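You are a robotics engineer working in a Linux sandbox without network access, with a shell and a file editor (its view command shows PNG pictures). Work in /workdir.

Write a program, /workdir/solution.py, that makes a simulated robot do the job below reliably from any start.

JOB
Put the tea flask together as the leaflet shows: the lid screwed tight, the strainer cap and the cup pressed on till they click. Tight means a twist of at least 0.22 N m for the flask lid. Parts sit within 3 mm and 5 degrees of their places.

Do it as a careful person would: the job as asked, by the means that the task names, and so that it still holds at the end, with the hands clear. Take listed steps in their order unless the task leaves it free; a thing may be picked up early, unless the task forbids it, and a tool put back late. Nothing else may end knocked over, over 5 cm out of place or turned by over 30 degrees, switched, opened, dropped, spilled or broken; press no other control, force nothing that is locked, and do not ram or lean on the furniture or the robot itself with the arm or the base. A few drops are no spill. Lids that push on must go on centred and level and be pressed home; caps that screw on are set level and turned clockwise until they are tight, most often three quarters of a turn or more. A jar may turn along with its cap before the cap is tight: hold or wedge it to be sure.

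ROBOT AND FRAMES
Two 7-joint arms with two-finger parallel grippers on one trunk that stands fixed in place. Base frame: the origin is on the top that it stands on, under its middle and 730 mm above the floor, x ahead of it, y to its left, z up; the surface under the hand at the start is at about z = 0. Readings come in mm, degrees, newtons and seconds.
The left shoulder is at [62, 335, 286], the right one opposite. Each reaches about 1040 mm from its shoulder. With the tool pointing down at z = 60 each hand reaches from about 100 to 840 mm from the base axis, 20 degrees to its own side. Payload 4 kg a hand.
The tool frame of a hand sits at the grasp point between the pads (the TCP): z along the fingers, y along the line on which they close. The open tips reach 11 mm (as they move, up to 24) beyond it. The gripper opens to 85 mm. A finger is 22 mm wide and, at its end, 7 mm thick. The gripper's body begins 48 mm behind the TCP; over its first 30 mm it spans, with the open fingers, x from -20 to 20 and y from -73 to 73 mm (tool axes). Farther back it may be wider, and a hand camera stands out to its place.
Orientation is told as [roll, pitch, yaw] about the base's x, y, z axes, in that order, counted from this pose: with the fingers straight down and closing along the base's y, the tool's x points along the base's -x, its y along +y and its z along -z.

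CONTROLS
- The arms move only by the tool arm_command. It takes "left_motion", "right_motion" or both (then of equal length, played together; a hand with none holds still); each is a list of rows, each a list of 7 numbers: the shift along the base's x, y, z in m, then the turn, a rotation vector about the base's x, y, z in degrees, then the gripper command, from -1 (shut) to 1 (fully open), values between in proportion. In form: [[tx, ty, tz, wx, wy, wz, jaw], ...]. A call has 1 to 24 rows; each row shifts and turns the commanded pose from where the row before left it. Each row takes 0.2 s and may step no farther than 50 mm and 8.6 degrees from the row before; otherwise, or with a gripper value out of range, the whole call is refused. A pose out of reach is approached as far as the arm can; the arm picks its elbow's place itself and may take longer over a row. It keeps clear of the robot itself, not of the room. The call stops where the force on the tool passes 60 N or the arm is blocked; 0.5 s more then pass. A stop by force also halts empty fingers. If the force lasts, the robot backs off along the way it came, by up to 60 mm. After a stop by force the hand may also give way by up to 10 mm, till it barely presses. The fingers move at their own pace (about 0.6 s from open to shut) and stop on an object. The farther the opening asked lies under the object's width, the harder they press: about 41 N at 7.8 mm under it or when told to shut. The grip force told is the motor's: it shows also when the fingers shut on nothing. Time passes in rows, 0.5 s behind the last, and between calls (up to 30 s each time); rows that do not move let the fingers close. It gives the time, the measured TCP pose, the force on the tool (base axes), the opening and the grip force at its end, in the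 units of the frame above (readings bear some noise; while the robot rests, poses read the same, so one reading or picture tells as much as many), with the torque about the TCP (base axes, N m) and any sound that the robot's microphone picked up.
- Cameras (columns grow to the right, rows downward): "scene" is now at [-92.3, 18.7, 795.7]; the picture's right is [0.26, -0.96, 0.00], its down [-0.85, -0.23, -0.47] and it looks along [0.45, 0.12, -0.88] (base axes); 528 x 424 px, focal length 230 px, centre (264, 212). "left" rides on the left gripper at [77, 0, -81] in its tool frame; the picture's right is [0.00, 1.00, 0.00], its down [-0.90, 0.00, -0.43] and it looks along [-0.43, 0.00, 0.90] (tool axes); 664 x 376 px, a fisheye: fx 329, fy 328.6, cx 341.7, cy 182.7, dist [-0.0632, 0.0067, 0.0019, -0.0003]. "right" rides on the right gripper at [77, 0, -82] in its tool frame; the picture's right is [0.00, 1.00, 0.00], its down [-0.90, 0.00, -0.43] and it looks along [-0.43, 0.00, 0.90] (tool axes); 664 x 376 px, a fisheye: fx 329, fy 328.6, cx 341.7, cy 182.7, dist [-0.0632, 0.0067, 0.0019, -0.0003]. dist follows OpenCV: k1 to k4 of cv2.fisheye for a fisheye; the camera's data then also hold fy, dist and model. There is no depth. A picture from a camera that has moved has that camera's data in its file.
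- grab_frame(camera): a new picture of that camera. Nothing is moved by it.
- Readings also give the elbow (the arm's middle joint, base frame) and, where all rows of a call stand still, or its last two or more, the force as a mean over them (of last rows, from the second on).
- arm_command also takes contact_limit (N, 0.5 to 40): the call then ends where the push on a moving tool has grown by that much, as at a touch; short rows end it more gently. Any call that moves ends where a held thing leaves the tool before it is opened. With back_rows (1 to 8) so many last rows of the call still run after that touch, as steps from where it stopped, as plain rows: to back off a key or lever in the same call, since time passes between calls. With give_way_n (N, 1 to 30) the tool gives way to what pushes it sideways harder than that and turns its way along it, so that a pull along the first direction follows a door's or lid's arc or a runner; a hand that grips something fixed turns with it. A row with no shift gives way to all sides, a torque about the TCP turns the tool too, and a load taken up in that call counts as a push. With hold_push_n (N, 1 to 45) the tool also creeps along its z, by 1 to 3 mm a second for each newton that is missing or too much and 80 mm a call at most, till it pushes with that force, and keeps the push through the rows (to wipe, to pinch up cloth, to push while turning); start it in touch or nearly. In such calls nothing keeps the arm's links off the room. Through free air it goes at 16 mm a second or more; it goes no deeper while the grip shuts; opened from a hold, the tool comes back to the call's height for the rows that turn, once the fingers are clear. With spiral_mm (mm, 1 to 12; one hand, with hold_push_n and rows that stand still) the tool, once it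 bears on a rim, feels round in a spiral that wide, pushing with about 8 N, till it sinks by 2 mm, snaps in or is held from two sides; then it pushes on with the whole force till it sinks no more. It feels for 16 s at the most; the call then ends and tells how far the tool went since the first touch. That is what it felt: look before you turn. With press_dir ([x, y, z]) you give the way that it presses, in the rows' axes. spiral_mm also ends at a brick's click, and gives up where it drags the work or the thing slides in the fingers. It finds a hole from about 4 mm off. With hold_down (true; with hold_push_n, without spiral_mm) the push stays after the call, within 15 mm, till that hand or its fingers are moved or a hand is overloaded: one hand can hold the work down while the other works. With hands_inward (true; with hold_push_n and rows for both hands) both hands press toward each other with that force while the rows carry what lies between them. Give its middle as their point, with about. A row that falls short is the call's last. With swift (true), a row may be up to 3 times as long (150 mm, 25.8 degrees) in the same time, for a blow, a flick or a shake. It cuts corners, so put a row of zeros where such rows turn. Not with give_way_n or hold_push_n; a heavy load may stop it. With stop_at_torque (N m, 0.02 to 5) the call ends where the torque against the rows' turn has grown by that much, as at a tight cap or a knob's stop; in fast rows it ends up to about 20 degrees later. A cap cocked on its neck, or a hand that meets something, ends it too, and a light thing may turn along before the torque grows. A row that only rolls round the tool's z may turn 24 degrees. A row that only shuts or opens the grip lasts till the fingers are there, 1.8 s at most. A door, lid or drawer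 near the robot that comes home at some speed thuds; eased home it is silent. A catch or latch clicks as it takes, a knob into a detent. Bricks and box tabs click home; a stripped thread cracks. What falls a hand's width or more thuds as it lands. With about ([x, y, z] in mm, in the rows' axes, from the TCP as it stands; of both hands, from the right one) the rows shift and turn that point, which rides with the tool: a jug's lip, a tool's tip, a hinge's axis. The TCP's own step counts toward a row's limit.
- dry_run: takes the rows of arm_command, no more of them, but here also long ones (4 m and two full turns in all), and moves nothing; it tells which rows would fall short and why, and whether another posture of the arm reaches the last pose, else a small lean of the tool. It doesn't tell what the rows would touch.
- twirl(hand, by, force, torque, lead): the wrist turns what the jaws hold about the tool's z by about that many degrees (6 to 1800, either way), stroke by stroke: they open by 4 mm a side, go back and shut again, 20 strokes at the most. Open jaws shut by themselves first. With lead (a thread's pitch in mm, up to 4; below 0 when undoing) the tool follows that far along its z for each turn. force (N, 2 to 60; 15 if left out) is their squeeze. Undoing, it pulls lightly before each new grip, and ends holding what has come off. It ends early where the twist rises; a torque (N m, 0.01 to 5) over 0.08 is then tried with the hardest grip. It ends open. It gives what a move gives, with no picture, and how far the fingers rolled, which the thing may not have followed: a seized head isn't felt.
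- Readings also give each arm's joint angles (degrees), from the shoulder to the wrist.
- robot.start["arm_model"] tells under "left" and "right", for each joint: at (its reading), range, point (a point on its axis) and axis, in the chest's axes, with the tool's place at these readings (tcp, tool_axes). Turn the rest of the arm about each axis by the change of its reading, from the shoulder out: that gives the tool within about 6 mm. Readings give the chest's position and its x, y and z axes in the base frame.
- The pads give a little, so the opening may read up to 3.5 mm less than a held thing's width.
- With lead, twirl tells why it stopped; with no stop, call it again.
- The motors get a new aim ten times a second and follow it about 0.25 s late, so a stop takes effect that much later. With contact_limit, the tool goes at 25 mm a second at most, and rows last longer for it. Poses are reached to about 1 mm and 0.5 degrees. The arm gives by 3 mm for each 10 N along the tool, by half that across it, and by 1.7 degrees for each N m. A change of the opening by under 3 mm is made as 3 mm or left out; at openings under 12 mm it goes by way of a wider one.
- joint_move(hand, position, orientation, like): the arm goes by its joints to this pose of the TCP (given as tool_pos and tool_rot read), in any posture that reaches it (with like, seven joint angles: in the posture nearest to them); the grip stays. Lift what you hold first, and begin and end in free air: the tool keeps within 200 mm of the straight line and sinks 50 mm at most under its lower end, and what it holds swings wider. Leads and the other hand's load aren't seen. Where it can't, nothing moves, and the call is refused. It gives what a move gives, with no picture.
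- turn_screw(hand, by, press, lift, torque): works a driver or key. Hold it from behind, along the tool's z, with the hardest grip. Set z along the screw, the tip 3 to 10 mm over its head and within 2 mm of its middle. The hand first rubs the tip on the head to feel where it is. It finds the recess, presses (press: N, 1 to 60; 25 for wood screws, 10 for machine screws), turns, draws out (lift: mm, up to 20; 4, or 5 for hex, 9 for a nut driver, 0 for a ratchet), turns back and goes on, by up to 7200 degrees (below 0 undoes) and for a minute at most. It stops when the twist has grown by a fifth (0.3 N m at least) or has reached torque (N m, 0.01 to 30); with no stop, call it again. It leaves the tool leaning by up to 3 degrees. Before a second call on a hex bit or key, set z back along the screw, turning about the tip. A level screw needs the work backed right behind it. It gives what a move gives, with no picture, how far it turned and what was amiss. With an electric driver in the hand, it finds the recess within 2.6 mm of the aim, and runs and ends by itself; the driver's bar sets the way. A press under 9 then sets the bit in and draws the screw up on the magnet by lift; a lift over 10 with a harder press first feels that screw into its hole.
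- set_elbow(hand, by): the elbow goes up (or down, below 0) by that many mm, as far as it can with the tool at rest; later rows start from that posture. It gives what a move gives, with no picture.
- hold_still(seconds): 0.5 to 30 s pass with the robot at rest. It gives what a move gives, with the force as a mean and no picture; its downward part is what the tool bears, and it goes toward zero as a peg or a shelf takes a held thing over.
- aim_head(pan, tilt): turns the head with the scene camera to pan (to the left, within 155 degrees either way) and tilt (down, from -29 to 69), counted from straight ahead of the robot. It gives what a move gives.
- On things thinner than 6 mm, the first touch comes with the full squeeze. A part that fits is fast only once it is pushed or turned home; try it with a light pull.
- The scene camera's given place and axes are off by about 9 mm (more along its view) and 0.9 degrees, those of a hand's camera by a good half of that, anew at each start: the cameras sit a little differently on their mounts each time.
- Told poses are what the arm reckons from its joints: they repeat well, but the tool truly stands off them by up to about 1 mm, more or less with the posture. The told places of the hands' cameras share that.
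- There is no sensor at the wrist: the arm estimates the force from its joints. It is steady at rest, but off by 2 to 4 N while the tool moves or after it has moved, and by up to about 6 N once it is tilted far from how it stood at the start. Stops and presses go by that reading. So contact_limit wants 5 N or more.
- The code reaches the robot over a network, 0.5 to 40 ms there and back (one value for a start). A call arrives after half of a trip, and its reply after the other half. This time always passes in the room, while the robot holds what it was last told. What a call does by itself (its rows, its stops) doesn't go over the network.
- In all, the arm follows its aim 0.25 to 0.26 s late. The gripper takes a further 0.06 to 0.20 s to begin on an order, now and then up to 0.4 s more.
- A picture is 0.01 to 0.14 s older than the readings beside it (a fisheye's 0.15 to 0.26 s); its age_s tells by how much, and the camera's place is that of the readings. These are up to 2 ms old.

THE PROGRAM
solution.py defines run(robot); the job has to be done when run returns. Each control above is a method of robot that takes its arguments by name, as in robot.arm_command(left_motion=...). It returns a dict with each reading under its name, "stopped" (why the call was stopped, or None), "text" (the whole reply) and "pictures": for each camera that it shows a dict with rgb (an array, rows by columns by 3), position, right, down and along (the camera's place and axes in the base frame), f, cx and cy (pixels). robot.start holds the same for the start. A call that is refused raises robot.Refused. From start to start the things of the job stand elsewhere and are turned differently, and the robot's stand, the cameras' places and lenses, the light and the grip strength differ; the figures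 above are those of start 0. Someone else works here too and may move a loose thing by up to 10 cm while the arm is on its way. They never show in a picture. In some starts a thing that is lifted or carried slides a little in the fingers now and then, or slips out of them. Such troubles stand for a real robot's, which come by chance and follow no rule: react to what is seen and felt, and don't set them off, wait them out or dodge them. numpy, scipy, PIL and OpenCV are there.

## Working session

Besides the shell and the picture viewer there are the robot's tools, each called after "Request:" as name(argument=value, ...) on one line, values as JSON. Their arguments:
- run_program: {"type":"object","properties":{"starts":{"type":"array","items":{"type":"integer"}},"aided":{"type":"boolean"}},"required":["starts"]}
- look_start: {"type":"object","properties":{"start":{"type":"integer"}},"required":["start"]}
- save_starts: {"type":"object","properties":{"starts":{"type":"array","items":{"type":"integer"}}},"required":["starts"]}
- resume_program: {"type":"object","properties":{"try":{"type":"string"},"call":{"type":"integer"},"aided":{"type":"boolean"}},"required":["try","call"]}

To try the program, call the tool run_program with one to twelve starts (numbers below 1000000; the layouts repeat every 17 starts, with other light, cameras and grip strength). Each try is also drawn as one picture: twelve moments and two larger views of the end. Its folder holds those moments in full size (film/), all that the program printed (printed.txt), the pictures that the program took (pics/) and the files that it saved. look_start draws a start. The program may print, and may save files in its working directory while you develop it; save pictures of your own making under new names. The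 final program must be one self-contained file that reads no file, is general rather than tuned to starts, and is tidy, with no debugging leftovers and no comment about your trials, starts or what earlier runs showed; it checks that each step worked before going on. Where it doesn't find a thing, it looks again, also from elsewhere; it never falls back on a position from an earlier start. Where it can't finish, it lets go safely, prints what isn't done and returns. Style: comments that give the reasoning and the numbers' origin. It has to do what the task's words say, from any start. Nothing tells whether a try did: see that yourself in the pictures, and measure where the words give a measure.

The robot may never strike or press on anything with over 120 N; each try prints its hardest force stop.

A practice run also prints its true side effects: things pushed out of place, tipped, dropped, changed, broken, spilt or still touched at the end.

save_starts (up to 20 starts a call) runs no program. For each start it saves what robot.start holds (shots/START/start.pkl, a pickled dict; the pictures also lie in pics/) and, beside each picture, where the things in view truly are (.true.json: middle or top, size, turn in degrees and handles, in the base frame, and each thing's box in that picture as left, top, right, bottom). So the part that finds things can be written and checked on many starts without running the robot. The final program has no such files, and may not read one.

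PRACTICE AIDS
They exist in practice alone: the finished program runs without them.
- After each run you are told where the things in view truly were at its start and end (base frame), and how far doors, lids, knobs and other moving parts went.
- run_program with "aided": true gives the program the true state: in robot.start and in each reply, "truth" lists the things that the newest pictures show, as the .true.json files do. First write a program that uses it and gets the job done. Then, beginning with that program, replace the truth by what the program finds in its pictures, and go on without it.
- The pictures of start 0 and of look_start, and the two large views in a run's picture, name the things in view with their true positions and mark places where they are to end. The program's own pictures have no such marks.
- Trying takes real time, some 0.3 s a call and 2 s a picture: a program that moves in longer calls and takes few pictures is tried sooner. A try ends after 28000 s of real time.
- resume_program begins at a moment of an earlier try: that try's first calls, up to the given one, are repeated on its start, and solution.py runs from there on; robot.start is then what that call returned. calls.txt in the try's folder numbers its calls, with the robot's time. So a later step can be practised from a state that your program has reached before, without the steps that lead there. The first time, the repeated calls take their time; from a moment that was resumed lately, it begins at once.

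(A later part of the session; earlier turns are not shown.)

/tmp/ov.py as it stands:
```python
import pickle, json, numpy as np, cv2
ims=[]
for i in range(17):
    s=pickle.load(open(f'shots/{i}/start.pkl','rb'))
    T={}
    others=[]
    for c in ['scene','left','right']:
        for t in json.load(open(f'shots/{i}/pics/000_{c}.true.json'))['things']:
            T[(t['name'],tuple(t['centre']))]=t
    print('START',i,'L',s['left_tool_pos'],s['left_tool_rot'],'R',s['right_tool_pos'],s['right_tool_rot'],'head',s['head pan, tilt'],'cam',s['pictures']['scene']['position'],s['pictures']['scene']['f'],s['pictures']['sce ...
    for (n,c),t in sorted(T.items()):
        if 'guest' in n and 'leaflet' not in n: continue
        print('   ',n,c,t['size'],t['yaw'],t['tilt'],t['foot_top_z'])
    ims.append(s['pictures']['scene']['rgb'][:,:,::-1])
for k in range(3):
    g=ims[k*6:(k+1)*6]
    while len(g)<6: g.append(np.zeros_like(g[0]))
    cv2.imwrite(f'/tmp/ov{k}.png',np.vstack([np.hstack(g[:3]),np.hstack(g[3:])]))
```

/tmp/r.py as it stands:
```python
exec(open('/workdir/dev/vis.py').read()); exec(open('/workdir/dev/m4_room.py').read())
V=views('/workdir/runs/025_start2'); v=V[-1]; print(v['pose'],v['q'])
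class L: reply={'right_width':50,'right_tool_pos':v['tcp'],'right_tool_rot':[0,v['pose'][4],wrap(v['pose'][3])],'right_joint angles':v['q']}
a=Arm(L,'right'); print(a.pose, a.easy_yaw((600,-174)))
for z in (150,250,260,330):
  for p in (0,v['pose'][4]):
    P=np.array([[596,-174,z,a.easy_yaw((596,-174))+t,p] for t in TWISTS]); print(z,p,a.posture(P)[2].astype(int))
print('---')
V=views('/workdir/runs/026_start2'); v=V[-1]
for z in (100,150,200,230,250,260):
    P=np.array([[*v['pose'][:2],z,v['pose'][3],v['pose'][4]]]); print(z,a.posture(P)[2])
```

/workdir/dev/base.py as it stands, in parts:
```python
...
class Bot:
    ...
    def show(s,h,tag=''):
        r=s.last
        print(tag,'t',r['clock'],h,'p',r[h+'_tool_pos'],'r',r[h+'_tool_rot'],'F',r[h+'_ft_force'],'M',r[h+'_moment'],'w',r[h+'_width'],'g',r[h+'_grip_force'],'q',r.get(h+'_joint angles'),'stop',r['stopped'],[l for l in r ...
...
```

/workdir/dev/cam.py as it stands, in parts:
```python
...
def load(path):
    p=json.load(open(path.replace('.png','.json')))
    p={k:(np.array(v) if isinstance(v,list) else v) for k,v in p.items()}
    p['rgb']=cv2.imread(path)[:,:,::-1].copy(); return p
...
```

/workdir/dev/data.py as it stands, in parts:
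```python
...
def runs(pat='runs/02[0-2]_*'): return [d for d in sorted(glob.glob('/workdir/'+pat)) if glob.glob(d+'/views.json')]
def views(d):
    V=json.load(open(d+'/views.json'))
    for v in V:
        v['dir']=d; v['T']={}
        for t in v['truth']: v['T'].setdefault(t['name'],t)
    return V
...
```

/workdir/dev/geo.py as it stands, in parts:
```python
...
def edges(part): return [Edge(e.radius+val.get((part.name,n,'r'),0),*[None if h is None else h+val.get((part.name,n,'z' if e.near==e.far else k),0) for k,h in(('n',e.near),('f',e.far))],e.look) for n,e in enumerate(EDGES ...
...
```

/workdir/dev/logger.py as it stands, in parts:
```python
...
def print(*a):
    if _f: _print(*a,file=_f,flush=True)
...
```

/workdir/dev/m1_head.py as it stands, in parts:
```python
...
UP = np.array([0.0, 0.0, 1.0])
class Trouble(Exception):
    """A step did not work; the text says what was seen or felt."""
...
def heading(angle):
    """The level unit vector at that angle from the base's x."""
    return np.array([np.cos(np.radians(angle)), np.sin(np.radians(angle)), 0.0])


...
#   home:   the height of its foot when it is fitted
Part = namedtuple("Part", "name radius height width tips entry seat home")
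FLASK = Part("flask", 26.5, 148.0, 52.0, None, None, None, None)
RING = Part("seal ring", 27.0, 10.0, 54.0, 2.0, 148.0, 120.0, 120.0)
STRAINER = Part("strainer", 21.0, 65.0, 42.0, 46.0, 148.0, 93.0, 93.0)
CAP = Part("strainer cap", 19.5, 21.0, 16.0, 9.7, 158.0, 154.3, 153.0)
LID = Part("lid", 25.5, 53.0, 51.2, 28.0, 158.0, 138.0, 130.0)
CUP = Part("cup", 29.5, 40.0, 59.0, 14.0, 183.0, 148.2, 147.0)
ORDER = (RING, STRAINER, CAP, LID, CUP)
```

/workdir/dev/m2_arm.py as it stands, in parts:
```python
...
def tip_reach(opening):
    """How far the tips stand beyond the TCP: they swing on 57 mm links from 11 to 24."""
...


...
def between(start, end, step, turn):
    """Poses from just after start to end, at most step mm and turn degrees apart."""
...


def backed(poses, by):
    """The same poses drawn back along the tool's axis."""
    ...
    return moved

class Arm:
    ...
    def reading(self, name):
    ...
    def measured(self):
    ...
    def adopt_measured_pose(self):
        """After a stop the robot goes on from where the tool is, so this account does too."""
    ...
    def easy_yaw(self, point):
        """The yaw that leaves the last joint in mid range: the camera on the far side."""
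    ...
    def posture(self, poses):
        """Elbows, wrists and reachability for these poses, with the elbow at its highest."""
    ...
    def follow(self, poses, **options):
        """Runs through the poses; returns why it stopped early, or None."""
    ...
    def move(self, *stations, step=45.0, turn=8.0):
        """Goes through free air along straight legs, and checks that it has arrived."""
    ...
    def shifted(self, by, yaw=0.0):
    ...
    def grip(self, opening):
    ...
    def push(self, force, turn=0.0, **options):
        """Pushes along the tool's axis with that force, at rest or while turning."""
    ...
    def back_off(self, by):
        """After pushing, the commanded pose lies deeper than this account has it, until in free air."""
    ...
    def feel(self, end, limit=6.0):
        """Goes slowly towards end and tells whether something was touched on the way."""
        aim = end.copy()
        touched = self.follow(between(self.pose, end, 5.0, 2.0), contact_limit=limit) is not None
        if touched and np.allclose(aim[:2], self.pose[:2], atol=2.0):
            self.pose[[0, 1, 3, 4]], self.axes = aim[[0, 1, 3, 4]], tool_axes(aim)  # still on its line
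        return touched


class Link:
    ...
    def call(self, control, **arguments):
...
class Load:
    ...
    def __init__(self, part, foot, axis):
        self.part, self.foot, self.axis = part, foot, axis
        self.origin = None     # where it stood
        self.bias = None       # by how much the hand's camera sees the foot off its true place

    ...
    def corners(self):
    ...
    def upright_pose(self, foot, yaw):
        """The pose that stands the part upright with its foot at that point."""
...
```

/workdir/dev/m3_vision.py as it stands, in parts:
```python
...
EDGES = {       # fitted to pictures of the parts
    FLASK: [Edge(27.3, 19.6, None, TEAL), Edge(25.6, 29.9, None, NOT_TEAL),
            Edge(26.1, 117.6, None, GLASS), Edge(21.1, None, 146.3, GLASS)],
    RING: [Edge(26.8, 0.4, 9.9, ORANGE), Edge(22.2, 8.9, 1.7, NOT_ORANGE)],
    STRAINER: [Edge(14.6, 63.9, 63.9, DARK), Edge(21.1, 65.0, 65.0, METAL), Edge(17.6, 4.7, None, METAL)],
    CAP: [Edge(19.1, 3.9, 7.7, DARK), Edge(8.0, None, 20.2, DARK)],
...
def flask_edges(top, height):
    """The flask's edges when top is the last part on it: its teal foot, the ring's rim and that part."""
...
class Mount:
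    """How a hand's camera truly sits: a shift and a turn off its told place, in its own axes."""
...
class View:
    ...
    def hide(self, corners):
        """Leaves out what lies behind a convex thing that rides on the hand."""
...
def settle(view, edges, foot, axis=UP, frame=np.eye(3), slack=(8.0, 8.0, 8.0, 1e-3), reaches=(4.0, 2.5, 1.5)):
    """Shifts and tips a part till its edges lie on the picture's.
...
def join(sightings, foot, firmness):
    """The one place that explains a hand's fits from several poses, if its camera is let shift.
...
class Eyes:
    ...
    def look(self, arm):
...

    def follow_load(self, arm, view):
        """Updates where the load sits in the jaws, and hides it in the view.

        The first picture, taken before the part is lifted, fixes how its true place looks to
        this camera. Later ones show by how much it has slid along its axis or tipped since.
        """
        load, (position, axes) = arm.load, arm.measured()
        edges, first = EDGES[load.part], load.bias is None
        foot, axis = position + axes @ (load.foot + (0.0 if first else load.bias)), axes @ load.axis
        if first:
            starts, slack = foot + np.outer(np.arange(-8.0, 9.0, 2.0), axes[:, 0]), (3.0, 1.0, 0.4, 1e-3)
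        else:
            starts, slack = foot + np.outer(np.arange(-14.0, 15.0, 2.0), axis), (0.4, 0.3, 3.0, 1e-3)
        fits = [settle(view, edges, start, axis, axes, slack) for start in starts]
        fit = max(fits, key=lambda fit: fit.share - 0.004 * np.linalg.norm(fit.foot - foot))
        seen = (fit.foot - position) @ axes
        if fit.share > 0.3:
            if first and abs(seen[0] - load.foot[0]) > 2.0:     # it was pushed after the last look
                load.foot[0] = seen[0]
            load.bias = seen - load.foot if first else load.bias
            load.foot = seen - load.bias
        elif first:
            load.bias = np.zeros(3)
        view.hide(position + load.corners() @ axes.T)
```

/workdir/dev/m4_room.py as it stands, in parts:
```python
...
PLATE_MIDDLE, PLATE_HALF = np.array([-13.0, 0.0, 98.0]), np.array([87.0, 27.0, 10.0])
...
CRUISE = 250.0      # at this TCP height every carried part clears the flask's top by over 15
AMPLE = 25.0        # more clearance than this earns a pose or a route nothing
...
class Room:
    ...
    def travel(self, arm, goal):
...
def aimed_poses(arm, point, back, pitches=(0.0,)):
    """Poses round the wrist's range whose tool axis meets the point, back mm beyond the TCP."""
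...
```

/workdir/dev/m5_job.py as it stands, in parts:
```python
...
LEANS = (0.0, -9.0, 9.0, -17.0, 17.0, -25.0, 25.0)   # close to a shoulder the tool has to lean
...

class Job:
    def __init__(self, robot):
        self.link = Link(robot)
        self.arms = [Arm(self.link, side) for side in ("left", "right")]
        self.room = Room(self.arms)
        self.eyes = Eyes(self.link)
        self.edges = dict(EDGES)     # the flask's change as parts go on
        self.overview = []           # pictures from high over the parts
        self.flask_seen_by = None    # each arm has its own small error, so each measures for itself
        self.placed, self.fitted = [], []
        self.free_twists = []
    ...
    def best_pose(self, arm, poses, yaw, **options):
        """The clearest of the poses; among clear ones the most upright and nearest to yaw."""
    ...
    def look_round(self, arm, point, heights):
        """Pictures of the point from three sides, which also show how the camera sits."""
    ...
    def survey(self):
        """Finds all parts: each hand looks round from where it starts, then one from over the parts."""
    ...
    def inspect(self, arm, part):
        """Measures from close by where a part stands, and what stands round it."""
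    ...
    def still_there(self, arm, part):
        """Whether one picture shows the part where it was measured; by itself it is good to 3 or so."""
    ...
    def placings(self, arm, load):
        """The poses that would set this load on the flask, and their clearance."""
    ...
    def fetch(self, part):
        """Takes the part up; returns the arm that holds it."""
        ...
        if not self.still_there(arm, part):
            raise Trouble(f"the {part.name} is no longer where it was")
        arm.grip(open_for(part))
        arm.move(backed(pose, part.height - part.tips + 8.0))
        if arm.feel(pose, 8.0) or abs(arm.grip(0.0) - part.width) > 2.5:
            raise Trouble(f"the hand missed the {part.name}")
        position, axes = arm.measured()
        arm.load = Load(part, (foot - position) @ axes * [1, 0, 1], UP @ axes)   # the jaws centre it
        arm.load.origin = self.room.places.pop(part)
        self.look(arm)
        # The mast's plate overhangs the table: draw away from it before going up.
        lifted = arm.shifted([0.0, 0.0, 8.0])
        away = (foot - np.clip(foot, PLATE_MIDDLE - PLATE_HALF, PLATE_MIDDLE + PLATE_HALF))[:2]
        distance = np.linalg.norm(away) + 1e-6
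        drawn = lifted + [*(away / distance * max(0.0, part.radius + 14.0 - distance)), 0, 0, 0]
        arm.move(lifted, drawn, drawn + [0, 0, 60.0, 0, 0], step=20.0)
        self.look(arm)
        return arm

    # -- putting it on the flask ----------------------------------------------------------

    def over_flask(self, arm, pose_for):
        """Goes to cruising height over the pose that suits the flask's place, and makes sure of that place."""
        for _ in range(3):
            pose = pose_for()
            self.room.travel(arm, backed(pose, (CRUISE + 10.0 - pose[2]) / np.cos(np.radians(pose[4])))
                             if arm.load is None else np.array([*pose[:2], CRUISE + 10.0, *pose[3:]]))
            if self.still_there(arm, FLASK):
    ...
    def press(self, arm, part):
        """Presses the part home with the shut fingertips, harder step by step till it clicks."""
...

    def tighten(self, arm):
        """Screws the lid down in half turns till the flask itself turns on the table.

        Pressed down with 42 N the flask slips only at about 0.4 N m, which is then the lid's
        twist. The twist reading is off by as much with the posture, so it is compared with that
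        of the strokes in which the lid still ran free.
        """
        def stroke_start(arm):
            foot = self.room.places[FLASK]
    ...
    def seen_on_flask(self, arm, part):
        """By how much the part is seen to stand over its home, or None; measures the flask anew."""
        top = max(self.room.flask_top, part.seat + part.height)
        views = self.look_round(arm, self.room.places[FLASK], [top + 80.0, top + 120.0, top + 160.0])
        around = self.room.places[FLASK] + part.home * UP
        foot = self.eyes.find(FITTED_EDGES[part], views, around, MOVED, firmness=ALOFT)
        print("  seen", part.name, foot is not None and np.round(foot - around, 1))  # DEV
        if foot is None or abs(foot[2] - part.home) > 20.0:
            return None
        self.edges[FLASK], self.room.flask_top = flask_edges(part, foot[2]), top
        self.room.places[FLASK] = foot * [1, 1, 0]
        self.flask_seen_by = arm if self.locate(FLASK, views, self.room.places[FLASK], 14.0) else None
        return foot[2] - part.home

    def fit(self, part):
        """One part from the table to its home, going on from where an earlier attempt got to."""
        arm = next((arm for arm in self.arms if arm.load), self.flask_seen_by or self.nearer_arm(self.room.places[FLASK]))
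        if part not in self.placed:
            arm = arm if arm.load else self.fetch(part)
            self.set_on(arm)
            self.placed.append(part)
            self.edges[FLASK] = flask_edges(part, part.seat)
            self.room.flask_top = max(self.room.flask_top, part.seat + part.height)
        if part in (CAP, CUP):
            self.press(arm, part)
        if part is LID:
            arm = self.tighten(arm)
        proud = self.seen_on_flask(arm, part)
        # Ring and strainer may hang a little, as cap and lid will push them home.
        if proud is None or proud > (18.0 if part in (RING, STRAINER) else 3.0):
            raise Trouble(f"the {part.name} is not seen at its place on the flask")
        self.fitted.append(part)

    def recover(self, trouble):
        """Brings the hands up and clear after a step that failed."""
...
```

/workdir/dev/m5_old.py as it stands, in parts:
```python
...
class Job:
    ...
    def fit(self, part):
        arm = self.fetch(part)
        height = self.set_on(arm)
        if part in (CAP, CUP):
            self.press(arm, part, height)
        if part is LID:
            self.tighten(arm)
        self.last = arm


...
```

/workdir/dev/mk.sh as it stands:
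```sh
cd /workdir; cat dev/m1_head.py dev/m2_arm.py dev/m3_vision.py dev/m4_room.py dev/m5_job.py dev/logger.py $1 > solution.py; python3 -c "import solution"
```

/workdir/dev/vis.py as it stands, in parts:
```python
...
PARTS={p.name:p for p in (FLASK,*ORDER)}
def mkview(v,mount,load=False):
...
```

```bash
cd /workdir && grep -A12 "^cup t" runs/026_start6/log.txt | cut -c1-110; grep -B4 -A16 "^lid t" runs/026_start7/log.txt | cut -c1-110;  grep -A14 "^strainer cap t" runs/026_start16/log.txt | cut -c1-110; grep -B3 -A3 "find 60 " runs/026_start6/log.txt | cut -c1-110
cat >> /tmp/r.py <<'E'
print('---')
st=np.array(v['pose']); st[2]=250
for tw in (-60,0,60):
  g=np.array([601,-174,260,a.easy_yaw((601,-174))+tw,-17]); print(a.posture(between(st,g,20,8))[2].astype(int))
E
python3 /tmp/r.py | tail -3
```

```text
cup t 477.5
    find 73 locate/inspect cup [-1. -0. -0.] 0.73/3 d2.0
    find 74 still_there/fetch cup [-1.  0.  0.] 0.71/1 d2.0
    load 75 step [0. 0. 0.] bias [ 0.3 -0.2 -0. ] err [-0.9  0.2  0. ] 0
    load 76 step [ 0.   0.1 -0.3] err [-0.9 -0.3 -0.5] 0
    load 77 step [ 0.5  0.3 -0.2] err [-0.2  0.6 -0.2] 0
    find 77 still_there/over_flask flask [-1.2 -0.3  0.1] 0.60/1 d2.0
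    load 78 step [-0.1 -0.1 -0.5] err [-0.5  0.4 -1.3] 0
    load 79 step [-0.1 -0.4  0.5] err [-1.  -0.2 -0.1] 0
  down 0 True 177.1 []
    load 80 step [ 0.1  0.1 -0.5] err [-0.4  0.5 -1.3] 0
    load 81 step [-0.1 -0.1  0.4] err [-1.3  0.3 -0.9] 0
  down 1 True 148.9 []
  push 18.0 [-2.6 -0.2 18.4] ['heard: snap']
    find 50 seen_on_flask/fit strainer cap [0.2 0.1 1.7] 0.76/3 d3.2
  seen strainer cap [ 1.1 -0.9  1.7]
    find 50 locate/seen_on_flask flask [ 0.9 -0.5 -0. ] 0.55/3 d3.2
lid t 245.8
    find 53 locate/inspect lid [-0.1 -0.3  0.1] 0.78/3 d3.2
    find 54 still_there/fetch lid [-0.7  0.4  0. ] 0.65/1 d3.2
    load 55 step [0. 0. 0.] bias [-1.3  0.8 -0.7] err [ 0.3 -0.2  0.5] 0
    load 56 step [ 0.1 -0.2 -0.3] err [ 0.7 -0.8  0.2] 0
    load 57 step [-0.   0.5  2.5] err [ 1.1 -0.1 -1.4] 1
    find 57 still_there/over_flask flask [0.3 0.  0. ] 0.50/1 d3.2
    load 58 step [-0.3 -0.1  0.2] err [ 1.2  0.  -0.6] 1
    load 59 step [-0.1 -0.2  0.1] err [ 1.  -0.3 -1. ] 1
  down 0 True 158.5 []
    load 60 step [ 0.2 -0.2  0.5] err [ 0.7 -0.3 -0.6] 1
    load 61 step [ 0.1  0.3 -0.6] err [ 1.  -0.4 -0.4] 1
  down 1 True 158.9 []
    load 62 step [-0.1  0.2 -0.4] err [ 1.3 -0.8 -0.5] 1
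    load 63 step [ 0.2 -0.   0.4] err [ 1.4 -0.6 -0.2] 0
  down 2 True 138.7 []
    find 64 still_there/over_flask flask [-0.  -0.3  0. ] 0.60/1 d3.2
strainer cap t 177.7
    find 40 locate/inspect strainer cap [ 0.8 -0.5  0. ] 0.81/3 d3.2
    find 40 locate/inspect cup [ 0.8 -0.2 -0.1] 0.84/2 d3.2
    find 41 still_there/fetch strainer cap [ 1.2 -0.6  0. ] 0.75/1 d3.2
    load 42 step [0. 0. 0.] bias [-0.8  0.4  0.2] err [-0.3 -0.   0.6] 0
    load 43 step [-0.7 -0.2  0.8] err [-0.3 -0.   0.9] 0
    load 44 step [-0.2 -0.1  0.3] err [-0.5 -0.3  1. ] 0
    find 44 still_there/over_flask flask [-0.3 -0.2 -0. ] 0.64/1 d3.2
    load 45 step [-0.8 -0.1 -3.5] err [-1.6  0.3 -2.4] 0
    load 46 step [ 0.3  0.3 -0.4] err [-1.4 -0.  -2.5] 0
  down 0 True 157.3 []
    find 47 still_there/over_flask flask [ 0.5 -0.3 -0.1] 0.65/1 d3.2
  push 18.0 [-1.  -0.9 17.4] []
  push 26.0 [-0.8 -3.6 26. ] ['heard: snap']
    find 50 seen_on_flask/fit strainer cap [1.  0.1 0.7] 0.83/3 (0.36/1 [250 453]) d3.2
    load 58 step [0. 0. 0.] bias [-0.9 -0.3 -0.1] err [-0.9  0.5  0.5] 0
    load 59 step [0.2 0.2 0. ] err [-0.6  0.5  0.2] 0
    load 60 step [ 0.  -0.  -0.1] err [-0.4 -0.3 -0.1] 0
    find 60 still_there/over_flask flask NONE 0.00/0 d2.1
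    load 61 step [0.5 1.  0.5] err [0.5 1.5 0.6] 0
    load 62 step [-0.3 -1.  -0.7] err [-0.3  0.  -0.6] 0
    load 63 step [ 0.4 -0.2  0.4] err [0.1 0.2 0. ] 0
[1 1 1 1 1 1 1 1 1 1 1 1 1 1 1 1 1 1 1 1 1 1 1]
[1 1 1 1 1 1 1 1 1 1 1 1 1 1 1 1 1 1 1 1 1 1 0]
[1 1 1 1 1 1 1 1 1 1 1 1 1 1 1 1 1 1 1 1 1 1 1]
```

```bash
cd /workdir && cat > /tmp/h.py <<'E'
exec(open('/workdir/dev/show.py').read().split("if __name__")[0])
np.set_printoptions(precision=1,suppress=True,linewidth=190)
for name in sys.argv[2:]:
 part=PARTS[name]; print(name)
 for d in runs(sys.argv[1]):
  V=views(d); first=None; out=[]
  for v in V:
    if not v['load'] or v['load'][0]!=name: first=None; continue
    p,R=np.array(v['tcp']),np.array(v['axes']); t=v['T'].get(LONG[name]); tr=(np.array(t['centre'])-p)@R if t else np.zeros(3)
    if first is None: f0,a0=np.array(v['load'][1]),np.array(v['load'][2]); tr0=tr; m=Mount(); m.error=np.array(v['mount'])
    w=mkview(v,m)
    best=lambda slack,base,ax: max((settle(w,EDGES[part],p+R@(base+s*a0),R@ax,R,slack) for s in np.arange(-12,7,2.)),key=lambda f:f.share)
    if first is None:
        f=settle(w,EDGES[part],p+R@f0,R@a0,R,(3,1,.4,1e-3)); first=(f.foot-p)@R; g=settle(w,EDGES[part],f.foot,f.axis,R,(1,.3,3,3)); g0=((g.foot-p)@R,g.axis@R); continue
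    f=best((.05,.3,3,1e-3),first,a0); g=best((1,.3,3,3),*g0); ga=g.axis@R
    out.append('%.0f,%.0f,%d>%.1f %.2f|%.1f,%.1f,%.0f'%((tr-tr0)[0],(tr-tr0)[2],t['tilt'] if t else 0,((f.foot-p)@R-first)[2],f.share,((g.foot-p)@R-g0[0])[0],((g.foot-p)@R-g0[0])[2],np.degrees(ga[0]-g0[1][0])))
  if out: print(' ',d[-7:],'  '.join(out[:7]))
E
python3 /tmp/h.py 'runs/02[56]_*' lid cup 'strainer cap'
```

```text
lid
  start14 -0,1,0>-0.1 0.87|-0.2,0.1,0  -0,1,0>-0.0 0.89|0.1,-0.1,-0  0,0,0>0.2 0.85|0.0,0.2,0  -0,-0,0>-0.8 0.89|-0.3,-0.3,-0
  start15 -0,1,0>-0.1 0.86|-0.5,0.5,0  -0,-0,0>-0.5 0.82|-0.2,0.0,-0  -0,-0,0>-0.3 0.77|-0.5,0.2,0  -0,-0,0>-0.2 0.78|0.2,-0.1,-0
  start16 0,-0,0>0.2 0.95|0.0,0.2,0  0,1,0>-0.5 0.80|0.0,-0.3,-0  1,0,0>0.0 0.82|0.1,-0.0,-0  -0,-0,0>-0.2 0.86|0.3,-0.2,-0
  _start6 -0,0,0>0.2 0.93|-0.0,0.2,0  -0,1,0>0.1 0.80|0.4,-0.3,-0  -1,0,0>0.9 0.70|0.9,-0.0,-0  -0,1,0>0.0 0.94|0.1,-0.1,0  -0,0,0>0.9 0.70|0.8,0.1,0  0,0,0>-0.2 0.85|0.3,-0.5,-0  -0,-0,0>0.1 0.71|0.4,-0.1,-0
  _start7 -0,0,0>-0.1 0.67|-0.0,-0.0,0  -1,4,1>2.4 0.91|-0.4,2.7,0  -1,4,1>2.2 0.87|-0.8,2.9,0  -1,4,1>2.2 0.79|-0.8,3.0,0  -0,4,1>2.9 0.90|-0.5,3.3,0  -1,3,1>2.5 0.75|-0.2,2.8,0  -1,3,1>2.0 0.89|-0.6,2.6,0
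  _start8 -0,0,0>-0.7 0.89|-0.2,-0.4,0  -0,0,0>-0.7 0.94|0.0,-0.7,-0  -0,-0,0>-1.3 0.80|-0.3,-0.9,0  0,0,1>-0.5 0.90|-0.3,-0.4,0
cup
  start14 0,-0,0>0.1 0.91|0.1,-0.2,1  -0,-0,0>0.2 0.70|0.2,-0.1,2  0,-3,0>-3.2 0.63|0.3,-3.5,2  0,-3,0>-2.6 0.83|0.4,-3.3,1  -0,-3,0>-3.0 0.63|0.4,-3.3,2  0,-3,0>-3.0 0.82|0.2,-3.4,1
  start15 1,0,0>-0.1 0.83|0.5,-0.5,-1  1,-1,0>-0.3 0.67|0.1,-0.5,1  1,0,0>-0.4 0.82|0.1,-0.8,2  1,0,0>-0.1 0.78|0.1,-0.4,1
  start16 -0,0,0>-1.2 0.91|-0.8,0.7,0  0,-0,0>-0.9 0.87|-0.8,0.9,2  -0,-1,0>-0.5 0.68|0.2,-0.1,2  0,-1,1>-0.3 0.89|-0.6,0.4,1
  _start6 0,0,0>-0.3 0.86|0.0,-0.3,0  -0,-0,0>-0.1 0.64|0.6,-0.7,1  -0,0,0>-0.5 0.75|0.1,-0.8,1  0,-0,0>-0.1 0.83|-0.1,-0.2,1  -0,0,0>-0.5 0.78|0.1,-0.8,1  1,0,0>-0.2 0.83|0.2,-0.4,0
  _start7 1,-1,0>-0.1 0.67|0.4,-0.3,0  1,-1,0>-0.4 0.57|1.5,-1.0,0  1,-1,0>-0.6 0.53|0.7,-0.9,1  0,-1,0>0.2 0.79|0.4,-0.3,1
  _start8 0,-0,0>-0.4 0.91|0.3,-0.1,1  -0,0,0>-1.5 0.88|-0.0,-0.1,2  -0,-1,0>-0.3 0.65|1.1,-0.6,2  0,-1,2>-0.8 0.90|0.6,-0.7,-0  0,-0,2>-0.3 0.62|1.6,-0.7,1  1,-0,3>-0.7 0.83|1.4,-0.9,-2  0,-1,3>0.6 0.59|2.1,-0.9,-1
strainer cap
  start14 0,1,0>0.1 0.90|0.3,-0.3,-0  -0,0,0>-0.1 0.95|0.1,-0.0,-1  1,0,0>-0.5 0.49|-1.5,1.0,-0  -0,1,0>-0.4 0.48|2.8,-2.8,-0
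  start15 0,0,0>-0.1 0.91|-0.6,1.0,-0  0,1,0>-0.5 0.78|-1.2,1.4,-0  0,0,0>0.7 0.49|-2.5,3.0,-0  0,1,0>2.1 0.53|-2.0,2.5,-0
  start16 -1,1,0>-1.3 0.81|-0.2,0.1,-0  -1,1,0>0.6 0.81|-0.3,0.2,-0  -0,1,0>-4.3 0.61|-1.4,-3.9,3  -0,0,0>-4.2 0.65|-2.1,2.3,-3
  _start6 0,0,0>-0.1 0.87|-0.7,0.9,0  -0,0,0>-0.8 0.99|-0.5,-0.1,-0  0,0,0>-2.8 0.48|-0.8,0.2,-3  0,1,0>-3.2 0.54|2.4,-2.7,0
  _start7 -1,1,0>-1.0 0.87|-0.4,-0.1,-0  -0,3,0>2.6 0.85|-0.4,3.3,0  -0,3,0>2.0 0.65|-0.3,2.8,-2  -0,3,0>1.0 0.62|-0.5,2.8,-2
  _start8 0,0,0>-0.2 0.89|-0.3,0.2,-0  0,1,0>0.5 0.81|0.4,-0.1,-1  1,1,0>-1.4 0.60|-0.6,0.7,-2  -0,1,0>0.3 0.50|3.8,-3.7,-0
```

```bash
cd /workdir && grep -l -i -E "left the tool|slipped|thud" runs/*/printed.txt; grep -i -E -B3 -A8 "slipped|thud" runs/019*/printed.txt runs/020*/printed.txt runs/021*/printed.txt| cut -c1-220 | head -60; grep -h SLID runs/02*/printed.txt | cut -c1-150 | head -30
```

```text
runs/019_start0/printed.txt
runs/019_start4/printed.txt
runs/020_start9/printed.txt
runs/020_start9/printed.txt-seal ring t 33.9
runs/020_start9/printed.txt:  TROUBLE the seal ring slipped out of the fingers 57.9 ['heard: thud']
runs/020_start9/printed.txt-  lost at [250.8 693.2 253.7] 0.0
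runs/020_start9/printed.txt-  MOVED seal ring [241.0, 760.0, 73.0] -> [249.0, 716.0, 6.0] tilt 0 t 57.9 []
runs/020_start9/printed.txt-  .. [249.0, 716.0, 6.0] 0
runs/020_start9/printed.txt-  .. []
runs/020_start9/printed.txt-  .. [249.0, 716.0, 5.0] 0
runs/020_start9/printed.txt-  .. []
runs/020_start9/printed.txt-  now {'name': 'seal ring', 'centre': [249.0, 716.0, 5.0], 'size': [54.0, 54.0, 10.0], 'yaw': 165.0, 'tilt': 0, 'foot_top_z': [0.0, 10.0]}
runs/020_start9/printed.txt-  SLID ['check_load', 'sight_flask'] seal ring [-0.1  0.1 -4.3] tilt 0 [267.0, 594.0, 248.0] w 52.8 t 97.0
  SLID ['check_load', 'sight_flask'] strainer [ 1.9  0.  -4.3] tilt 2 [214.0, -109.0, 227.0] w 40.4 t 120.9
  SLID ['check_load', 'sight_flask'] strainer [ 0.2  0.2 -0.4] tilt 2 [188.0, -146.0, 227.0] w 40.4 t 121.9
  SLID ['check_load', 'set_on'] strainer [-0.3  0.2  0.1] tilt 2 [215.0, -107.0, 189.0] w 40.4 t 123.3
  SLID ['check_load', 'set_on'] strainer [ 0.2  0.3 -0. ] tilt 2 [216.0, -107.0, 137.0] w 40.4 t 127.2
  SLID ['check_load', 'sight_flask'] seal ring [-0.1  0.1 -4.3] tilt 0 [267.0, 594.0, 248.0] w 52.8 t 97.0
  SLID ['check_load', 'sight_flask'] seal ring [ 0.8  0.5 -2.8] tilt 0 [267.0, 594.0, 251.0] w 52.8 t 100.0
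  SLID ['check_load', 'sight_flask'] seal ring [-0.2  0.  -6.5] tilt 0 [265.0, 594.0, 250.0] w 52.8 t 63.0
  SLID ['check_load', 'sight_flask'] cup [0.4 0.1 2.7] tilt 1 [271.0, 592.0, 242.0] w 57.8 t 346.6
  SLID ['check_load', 'set_on'] cup [ 1.6  1.  -0.8] tilt 1 [269.0, 595.0, 211.0] w 57.8 t 353.2
  SLID ['check_load', 'sight_flask'] seal ring [ 0.6 -0.7 -3. ] tilt 0 [242.0, -188.0, 248.0] w 52.7 t 75.7
  SLID ['check_load', 'sight_flask'] strainer [-0.9  0.1 -2.3] tilt 0 [241.0, -188.0, 226.0] w 40.3 t 125.5
  SLID ['check_load', 'sight_flask'] strainer cap [ 0.7 -0.   4.2] tilt 1 [241.0, -187.0, 232.0] w 15.2 t 162.9
  SLID ['check_load', 'sight_flask'] strainer [ 1.9 -0.4  0.8] tilt 0 [361.0, -116.0, 222.0] w 40.8 t 115.6
  SLID ['check_load', 'set_on'] strainer [-1.8 -0.6 -1. ] tilt 0 [363.0, -122.0, 133.0] w 40.8 t 125.7
  SLID ['check_load', 'fetch'] strainer [ 0.1  0.5 10. ] tilt 1 [350.0, 551.0, 91.0] w 40.5 t 91.5
  SLID ['check_load', 'sight_flask'] lid [-0.3  0.7 -3.7] tilt 0 [219.0, 585.0, 242.0] w 50.4 t 178.8
```

```bash
cd /workdir/dev && python3 - <<'E'
s=open('m3_vision.py').read()
i=s.index('    def follow_load')
s=s[:i]+'''    def follow_load(self, arm, view):
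        """Updates where the load sits in the jaws, and hides it in the view.

        The first picture, taken before the part is lifted, fixes how its true place looks to
        this camera. Later ones show by how much it has slid along its axis since.
        """
        load, (position, axes) = arm.load, arm.measured()
        first = load.bias is None
        foot, axis = position + axes @ (load.foot + (0.0 if first else load.bias)), axes @ load.axis
        way, slack = (axes[:, 0], (3.0, 1.0, 0.4, 1e-3)) if first else (axis, (0.1, 0.3, 3.0, 1e-3))
        fits = [settle(view, EDGES[load.part], foot + slide * way, axis, axes, slack)
                for slide in np.arange(-14.0, 15.0, 2.0)]
        fit = max(fits, key=lambda fit: fit.share - 0.004 * np.linalg.norm(fit.foot - foot))
        shift = (fit.foot - foot) @ axes if fit.share > 0.5 else np.zeros(3)
        if first:
            pushed = shift * [abs(shift[0]) > 2.0, 0, 0]      # more than the camera errs: it was moved
            load.foot, load.bias = load.foot + pushed, shift - pushed
        else:
            load.foot = load.foot + load.axis * (shift @ load.axis)
        view.hide(position + load.corners() @ axes.T)
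'''
open('m3_vision.py','w').write(s)

s=open('m2_arm.py').read()
s=s.replace('''        """Goes slowly towards end and tells whether something was touched on the way."""
        aim = end.copy()
        touched = self.follow(between(self.pose, end, 5.0, 2.0), contact_limit=limit) is not None
''','''        """Goes towards end and tells whether something was touched on the way.

        At 1.5 a row the arm runs on by 2 after a touch, which adds only 6 N.
        """
        aim = end.copy()
        touched = self.follow(between(self.pose, end, 1.5, 2.0), contact_limit=limit) is not None
''')
s=s.replace("        self.origin = None     # where it stood\n","        self.origin = None     # where it stood, and the yaw it was taken with\n")
open('m2_arm.py','w').write(s)

s=open('m5_job.py').read()
s=s.replace("arm.load.origin = self.room.places.pop(part)","arm.load.origin = self.room.places.pop(part), pose[3]")
i=s.index("    # -- putting it on the flask"); j=s.index("    def tighten(")
s=s[:i]+'''    def let_go(self, arm):
        arm.grip(min(85.0, arm.load.part.width + 14.0))
        arm.load = None
        arm.back_off(55.0)
        arm.grip(85.0)

    def put_back(self, arm):
        """Stands the load where it was taken from."""
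        part, (foot, yaw) = arm.load.part, arm.load.origin
        foot = foot + clear_of_mast(foot, part)
        self.room.travel(arm, arm.load.upright_pose(foot + 15.0 * UP, yaw))
        arm.feel(arm.load.upright_pose(foot - 15.0 * UP, yaw))
        self.let_go(arm)
        self.room.places[part] = foot

    # -- putting it on the flask ----------------------------------------------------------

    def over_flask(self, arm, choose_pose):
        """Goes to cruising height over a pose at the flask, and makes sure that the flask is still there."""
        for _ in range(3):
            pose = choose_pose()
            self.room.travel(arm, np.array([*pose[:2], CRUISE, *pose[3:]]))
            if self.still_there(arm, FLASK):
                return pose
            self.inspect(arm, FLASK)
        raise Trouble("the flask is not found in one place twice")

    def press_home(self, arm):
        """Pushes harder step by step till the part clicks; tells whether it did."""
        for force in (18.0, 26.0, 33.0, 39.0, 45.0):
            arm.push(force)
            print("  push", force, arm.reading("ft_force"), self.link.sounds)  # DEV
            if self.link.clicked():
                break
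        arm.push(2.0)       # opened under load, the hand would spring forward
        return self.link.clicked()

    def set_on(self, arm):
        """Lowers the load on to the flask by feel, and lets go once it is down."""
        def placing():
            poses, gaps = self.placings(arm, arm.load)
            twists = np.abs(poses[:, 3] - arm.easy_yaw(self.room.places[FLASK]))
            return poses[np.argmax(np.minimum(gaps, AMPLE) - 0.02 * twists)]

        part, yaw = arm.load.part, self.over_flask(arm, placing)[3]
        self.link.sounds.clear()
        for offset in AIMS:
            aim = self.room.places[FLASK] + offset
            arm.move(arm.load.upright_pose(aim + (part.entry + 14.0) * UP, yaw), step=25.0)
            self.look(arm)
            arm.move(arm.load.upright_pose(aim + (part.entry + 5.0) * UP, yaw))
            touched = arm.feel(arm.load.upright_pose(aim + (part.seat - 10.0) * UP, yaw))
            self.look(arm)
            position, axes = arm.measured()
            height = (position + axes @ arm.load.foot)[2]
            print("  down", offset, touched, round(height, 1), self.link.sounds)  # DEV
            if not touched:
                raise Trouble(f"the {part.name} met no flask")
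            # The cap is pressed as it is held, since the fingertips then bear on its disc.
            if height < part.on and (part is not CAP or self.press_home(arm)):
                self.let_go(arm)
                return height
            arm.back_off(max(part.entry + 8.0 - height, 10.0))
        self.put_back(arm)      # it may have tipped in the jaws, and a new grip sets that right
        self.flask_seen_by = None
        raise Trouble(f"the {part.name} does not go on")

    def press_cup(self, arm):
        """Presses the cup home with the shut fingertips; in the jaws it would only slide."""
        def pressing():
            top = self.room.places[FLASK] + (CUP.home + CUP.height) * UP
            poses = aimed_poses(arm, top, tip_reach(0.0), LEANS[:3])
            return self.best_pose(arm, poses, arm.pose[3], opening=0.0, but=FLASK)

        pose = self.over_flask(arm, pressing)
        arm.grip(0.0)
        arm.move(backed(pose, self.room.flask_top - CUP.home - CUP.height + 5.0), step=25.0)
        clicked = arm.feel(backed(pose, -5.0)) and self.press_home(arm)
        arm.back_off(55.0)
        arm.grip(85.0)
        if not clicked:
            raise Trouble("the cup does not click")

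'''+s[j:]
s=s.replace('''        # The mast's plate overhangs the table: draw away from it before going up.
        lifted = arm.shifted([0.0, 0.0, 8.0])
        away = (foot - np.clip(foot, PLATE_MIDDLE - PLATE_HALF, PLATE_MIDDLE + PLATE_HALF))[:2]
        distance = np.linalg.norm(away) + 1e-6
        drawn = lifted + [*(away / distance * max(0.0, part.radius + 14.0 - distance)), 0, 0, 0]
        arm.move(lifted, drawn, drawn + [0, 0, 60.0, 0, 0], step=20.0)
''','''        drawn = arm.shifted(8.0 * UP + clear_of_mast(foot, part))
        arm.move(arm.shifted(8.0 * UP), drawn, drawn + [0, 0, 60.0, 0, 0], step=20.0)
''')
s=s.replace('''

class Job:''','''

def clear_of_mast(foot, part):
    """The shift that takes a part out from under the mast's plate, which overhangs the table."""
    away = (foot - np.clip(foot, PLATE_MIDDLE - PLATE_HALF, PLATE_MIDDLE + PLATE_HALF)) * [1, 1, 0]
    distance = np.linalg.norm(away) + 1e-6
    return away / distance * max(0.0, part.radius + 14.0 - distance)


class Job:''')
s=s.replace('''TIGHT =''','''# Lid and cup go on from 1 off, about what the aim is good to. A part that lands on a rim is
# lifted and tried again round the aim, first to either side in turn.
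AIMS = [np.zeros(3), *(1.2 * heading(angle) for angle in (0, 120, 240)),
        *(2.0 * heading(angle) for angle in (60, 180, 300))]
TIGHT =''')
s=s.replace('''            self.set_on(arm)
            self.placed.append(part)
            self.edges[FLASK] = flask_edges(part, part.seat)
            self.room.flask_top = max(self.room.flask_top, part.seat + part.height)
        if part in (CAP, CUP):
            self.press(arm, part)
''','''            height = self.set_on(arm)
            self.placed.append(part)
            self.edges[FLASK] = flask_edges(part, part.seat)
            self.room.flask_top = max(self.room.flask_top, height + part.height)
        if part is CUP:
            self.press_cup(arm)
''')
s=s.replace("top = max(self.room.flask_top, part.seat + part.height)\n        views","top = max(FLASK.height, part.home + part.height)\n        views")
s=s.replace("proud > (18.0 if part in (RING, STRAINER) else 3.0)","proud > (18.0 if part in (RING, STRAINER) else 3.0)")
open('m5_job.py','w').write(s)

s=open('m1_head.py').read()
s=s.replace('''#   seat: ''','''#   on:     under this height it has gone on and may be let go: ring and strainer stop short as
#           the fingertips meet the flask, and like the cup they drop the rest of the way
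#   seat: ''').replace("entry seat home","entry on seat home").replace("None, None, None, None","None, None, None, None, None")
s=s.replace("148.0, 120.0, 120.0","148.0, 138.0, 120.0, 120.0").replace("148.0, 93.0, 93.0","148.0, 111.0, 93.0, 93.0").replace("158.0, 154.3, 153.0","158.0, 163.0, 154.3, 153.0").replace("158.0, 138.0, 130.0","158.0, 142.0, 138.0, 130.0").replace("183.0, 148.2, 147.0","183.0, 172.0, 148.2, 147.0")
open('m1_head.py','w').write(s)
E
cat > drop.py <<'E'


def run(robot):
    """dev: drops each part from the carry, to learn how they land"""
    job=Job(robot); job.survey(); rng=np.random.default_rng(int(job.room.places[FLASK][0]*10))
    for part in (RING,CAP,CUP,LID,STRAINER):
        try: arm=job.fetch(part)
        except Trouble as e: print(e); job.recover(e); continue
        start=arm.pose.copy(); start[2]=CRUISE; arm.move(start)
        to=job.room.places[FLASK]-start[:3]; to[2]=0; to/=np.linalg.norm(to); step=rng.choice([0,15.,45.])
        rows=[[*(to*step/1000),0,0,0,-1]]*1+[[*(to*step/1000),0,0,0,min(1,(part.width+10)/42.5-1)]]*2
        if step>20: arm.move(arm.shifted(-to*60))
        job.link.call('arm_command',**{arm.side+'_motion':[[float(x) for x in r] for r in rows]}); arm.adopt_measured_pose(); arm.load=None; arm.grip(85.)
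        job.link.call('hold_still',seconds=4)
        job.look_round(arm,arm.pose,[340.,400.]); x=TRUTH[part]
        print('DROP',part.name,'speed',step*5,'at',arm.pose[:2],'->',x['centre'],'tilt',x['tilt'],x['size'])
E
sh mk.sh dev/drop.py
```

```text
(no output)
```

Request:
run_program(starts=[1,3,5,6], aided=true)

```text
start 1: the program ran to its end; ended at 334 s after 208 calls; force stops 0; side effects: none; picture: runs/027_start1/film.png
truly, at the start (base frame, mm): tea flask middle [241.0, -188.0, 74.0], turned -99.0 degrees; seal ring middle [91.0, -91.0, 5.0], turned -174.0 degrees; tea strainer middle [611.0, -223.0, 33.0], turned 89.0 degrees; strainer cap middle [336.0, 16.0, 11.0], turned 153.0 degrees; flask lid middle [466.0, -56.0, 27.0], turned 173.0 degrees; flask cup middle [562.0, -55.0, 20.0], turned 123.0 degrees; tall guest glass middle [733.0, 42.0, 50.0], turned -171.0 degrees; flask leaflet middle [329.0, 175.0, 133.0], turned 1.0 degrees; dimpled guest glass middle [738.0, -40.0, 28.0], turned 127.0 degrees; guest cup middle [733.0, 130.0, 36.0], turned 4.0 degrees; guest cup middle [733.0, -126.0, 36.0], turned -159.0 degrees; guest cup middle [825.0, -39.0, 36.0], turned 40.0 degrees; dimpled guest glass middle [830.0, 45.0, 28.0], turned 140.0 degrees; guest cup middle [829.0, 128.0, 36.0], turned 141.0 degrees; dimpled guest glass middle [829.0, -125.0, 28.0], turned -171.0 degrees
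truly, at the end (base frame, mm): 
DROP seal ring speed 225.0 at [ 151.6 -130.8] -> [90.0, -91.0, 73.0] tilt 0 [54.0, 54.0, 10.0]
the strainer cap is no longer where it was
DROP cup speed 75.0 at [519.7 -71.4] -> [562.0, -55.0, 20.0] tilt 0 [59.0, 59.0, 40.0]
DROP lid speed 75.0 at [428.6 -78.3] -> [466.0, -56.0, 27.0] tilt 0 [51.0, 51.0, 53.0]
DROP strainer speed 225.0 at [ 536.7 -215.5] -> [611.0, -223.0, 33.0] tilt 0 [42.0, 42.0, 65.0]

start 3: the program ran to its end; ended at 390 s after 237 calls; force stops 0; side effects: none; picture: runs/027_start3/film.png
truly, at the start (base frame, mm): tea flask middle [365.0, -121.0, 74.0], turned 173.0 degrees; seal ring middle [400.0, -45.0, 5.0], turned -170.0 degrees; tea strainer middle [281.0, -97.0, 33.0], turned 129.0 degrees; strainer cap middle [190.0, -240.0, 11.0], turned -68.0 degrees; flask lid middle [455.0, -177.0, 27.0], turned 154.0 degrees; flask cup middle [546.0, -13.0, 20.0], turned -14.0 degrees; flask leaflet middle [462.0, 182.0, 133.0], turned 0.0 degrees; tall guest glass middle [733.0, 42.0, 50.0], turned -171.0 degrees; dimpled guest glass middle [738.0, -40.0, 28.0], turned 127.0 degrees; guest cup middle [733.0, 130.0, 36.0], turned 4.0 degrees; guest cup middle [733.0, -126.0, 36.0], turned -159.0 degrees; guest cup middle [825.0, -39.0, 36.0], turned 40.0 degrees; dimpled guest glass middle [830.0, 45.0, 28.0], turned 140.0 degrees; guest cup middle [829.0, 128.0, 36.0], turned 141.0 degrees; dimpled guest glass middle [829.0, -125.0, 28.0], turned -171.0 degrees
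truly, at the end (base frame, mm): tea flask middle [365.0, -122.0, 74.0], turned 173.0 degrees; seal ring middle [387.0, -41.0, 5.0], turned -102.0 degrees; tea strainer middle [296.0, 12.0, 33.0], turned -162.0 degrees; strainer cap middle [297.0, -206.0, 11.0], turned -42.0 degrees; flask lid middle [455.0, -177.0, 27.0], turned 151.0 degrees; flask cup middle [546.0, -12.0, 20.0], turned -15.0 degrees; flask leaflet middle [462.0, 182.0, 133.0], turned 0.0 degrees
    MOVED seal ring [400.0, -45.0, 73.0] -> [387.0, -41.0, 5.0] tilt 0 t 128.4 ['look_round']
DROP seal ring speed 75.0 at [383.5 -81.6] -> [387.0, -41.0, 5.0] tilt 0 [54.0, 54.0, 10.0]
    MOVED strainer cap [191.0, -240.0, 78.0] -> [297.0, -206.0, 11.0] tilt 0 t 199.3 ['look_round']
DROP strainer cap speed 0.0 at [ 190.8 -237.6] -> [297.0, -206.0, 11.0] tilt 0 [39.0, 39.0, 21.0]
    MOVED cup [546.0, -13.0, 88.0] -> [546.0, -12.0, 20.0] tilt 0 t 253.7 ['look_round']
DROP cup speed 0.0 at [545.2 -11.4] -> [546.0, -12.0, 20.0] tilt 0 [59.0, 59.0, 40.0]
    MOVED lid [455.0, -177.0, 95.0] -> [455.0, -177.0, 27.0] tilt 0 t 329.7 ['look_round']
DROP lid speed 0.0 at [ 453.6 -177.6] -> [455.0, -177.0, 27.0] tilt 0 [51.0, 51.0, 53.0]
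DROP strainer speed 0.0 at [277.  -99.4] -> [296.0, 12.0, 33.0] tilt 180 [42.0, 42.0, 65.0]

start 5: the program ran to its end; ended at 366 s after 227 calls; force stops 0; side effects: none; picture: runs/027_start5/film.png
truly, at the start (base frame, mm): tea flask middle [306.0, -59.0, 74.0], turned -139.0 degrees; seal ring middle [245.0, -158.0, 5.0], turned -135.0 degrees; tea strainer middle [390.0, 42.0, 33.0], turned -63.0 degrees; strainer cap middle [372.0, -162.0, 11.0], turned -115.0 degrees; flask lid middle [496.0, -46.0, 27.0], turned 65.0 degrees; flask cup middle [567.0, -193.0, 20.0], turned 114.0 degrees; flask leaflet middle [456.0, 218.0, 133.0], turned -2.0 degrees; guest cup middle [733.0, -126.0, 36.0], turned -159.0 degrees
truly, at the end (base frame, mm): tea flask middle [306.0, -59.0, 74.0], turned -139.0 degrees; seal ring middle [264.0, -123.0, 5.0], turned -129.0 degrees; tea strainer middle [362.0, -19.0, 20.0], turned -40.0 degrees; strainer cap middle [415.0, -173.0, 11.0], turned -102.0 degrees; flask lid middle [452.0, -52.0, 27.0], turned 62.0 degrees; flask cup middle [565.0, -169.0, 20.0], turned 117.0 degrees; flask leaflet middle [456.0, 218.0, 133.0], turned -2.0 degrees
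    MOVED seal ring [245.0, -157.0, 73.0] -> [264.0, -123.0, 5.0] tilt 0 t 117.0 ['look_round']
DROP seal ring speed 75.0 at [ 268.6 -118.2] -> [264.0, -123.0, 5.0] tilt 0 [54.0, 54.0, 10.0]
    MOVED strainer cap [372.0, -162.0, 78.0] -> [415.0, -173.0, 11.0] tilt 0 t 167.9 ['look_round']
DROP strainer cap speed 0.0 at [ 370.7 -162.5] -> [415.0, -173.0, 11.0] tilt 0 [39.0, 39.0, 21.0]
    MOVED cup [566.0, -192.0, 88.0] -> [565.0, -169.0, 20.0] tilt 0 t 226.0 ['look_round']
DROP cup speed 75.0 at [ 525.4 -172.5] -> [565.0, -169.0, 20.0] tilt 0 [59.0, 59.0, 40.0]
    MOVED lid [495.0, -46.0, 95.0] -> [452.0, -52.0, 27.0] tilt 0 t 281.7 ['look_round']
DROP lid speed 225.0 at [420.2 -50.2] -> [452.0, -52.0, 27.0] tilt 0 [51.0, 51.0, 53.0]
DROP strainer speed 75.0 at [362.7   8.2] -> [362.0, -19.0, 20.0] tilt 86 [42.0, 42.0, 65.0]

start 6: the program crashed; ended at 136 s after 80 calls; force stops 0; side effects: none; picture: runs/027_start6/film.png
truly, at the start (base frame, mm): tea flask middle [378.0, -206.0, 74.0], turned -142.0 degrees; seal ring middle [204.0, -209.0, 5.0], turned 103.0 degrees; tea strainer middle [586.0, -132.0, 33.0], turned -128.0 degrees; strainer cap middle [322.0, 21.0, 11.0], turned -158.0 degrees; flask lid middle [456.0, -115.0, 27.0], turned 55.0 degrees; flask cup middle [551.0, -51.0, 20.0], turned -164.0 degrees; flask leaflet middle [444.0, 212.0, 133.0], turned -7.0 degrees; tall guest glass middle [733.0, 42.0, 50.0], turned -171.0 degrees; guest cup middle [733.0, 130.0, 36.0], turned 4.0 degrees; dimpled guest glass middle [738.0, -40.0, 28.0], turned 127.0 degrees; guest cup middle [733.0, -126.0, 36.0], turned -159.0 degrees; guest cup middle [829.0, 128.0, 36.0], turned 141.0 degrees; dimpled guest glass middle [830.0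, 45.0, 28.0], turned 140.0 degrees; guest cup middle [825.0, -39.0, 36.0], turned 40.0 degrees; dimpled guest glass middle [829.0, -125.0, 28.0], turned -171.0 degrees
truly, at the end (base frame, mm): tea flask middle [378.0, -206.0, 74.0], turned -142.0 degrees; seal ring middle [203.0, -209.0, 5.0], turned 101.0 degrees; tea strainer middle [586.0, -132.0, 33.0], turned -128.0 degrees; strainer cap middle [322.0, 21.0, 11.0], turned -158.0 degrees; flask lid middle [456.0, -115.0, 27.0], turned 55.0 degrees; flask cup middle [551.0, -51.0, 20.0], turned -164.0 degrees; cracked propeller middle [-65.0, -170.0, 16.0], turned 20.0 degrees
    MOVED seal ring [203.0, -209.0, 73.0] -> [203.0, -209.0, 5.0] tilt 0 t 128.7 ['look_round']
Traceback (most recent call last):
  File "solution.py", line 1298, in run
    job.look_round(arm,arm.pose,[340.,400.]); x=TRUTH[part]
    ~~~~~~~~~~~~~~^^^^^^^^^^^^^^^^^^^^^^^^^^
  File "solution.py", line 885, in look_round
    self.room.travel(arm, self.best_pose(arm, poses, middle + twist))
    ~~~~~~~~~~~~~~~~^^^^^^^^^^^^^^^^^^^^^^^^^^^^^^^^^^^^^^^^^^^^^^^^^
  File "solution.py", line 795, in travel
    arm.move(*way)
    ~~~~~~~~^^^^^^
  File "solution.py", line 217, in move
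    raise Trouble(f"the {self.side} hand stayed {miss:.0f} mm short of a pose ({stopped})")
<run_path>.Trouble: the left hand stayed 0 mm short of a pose (None)
```

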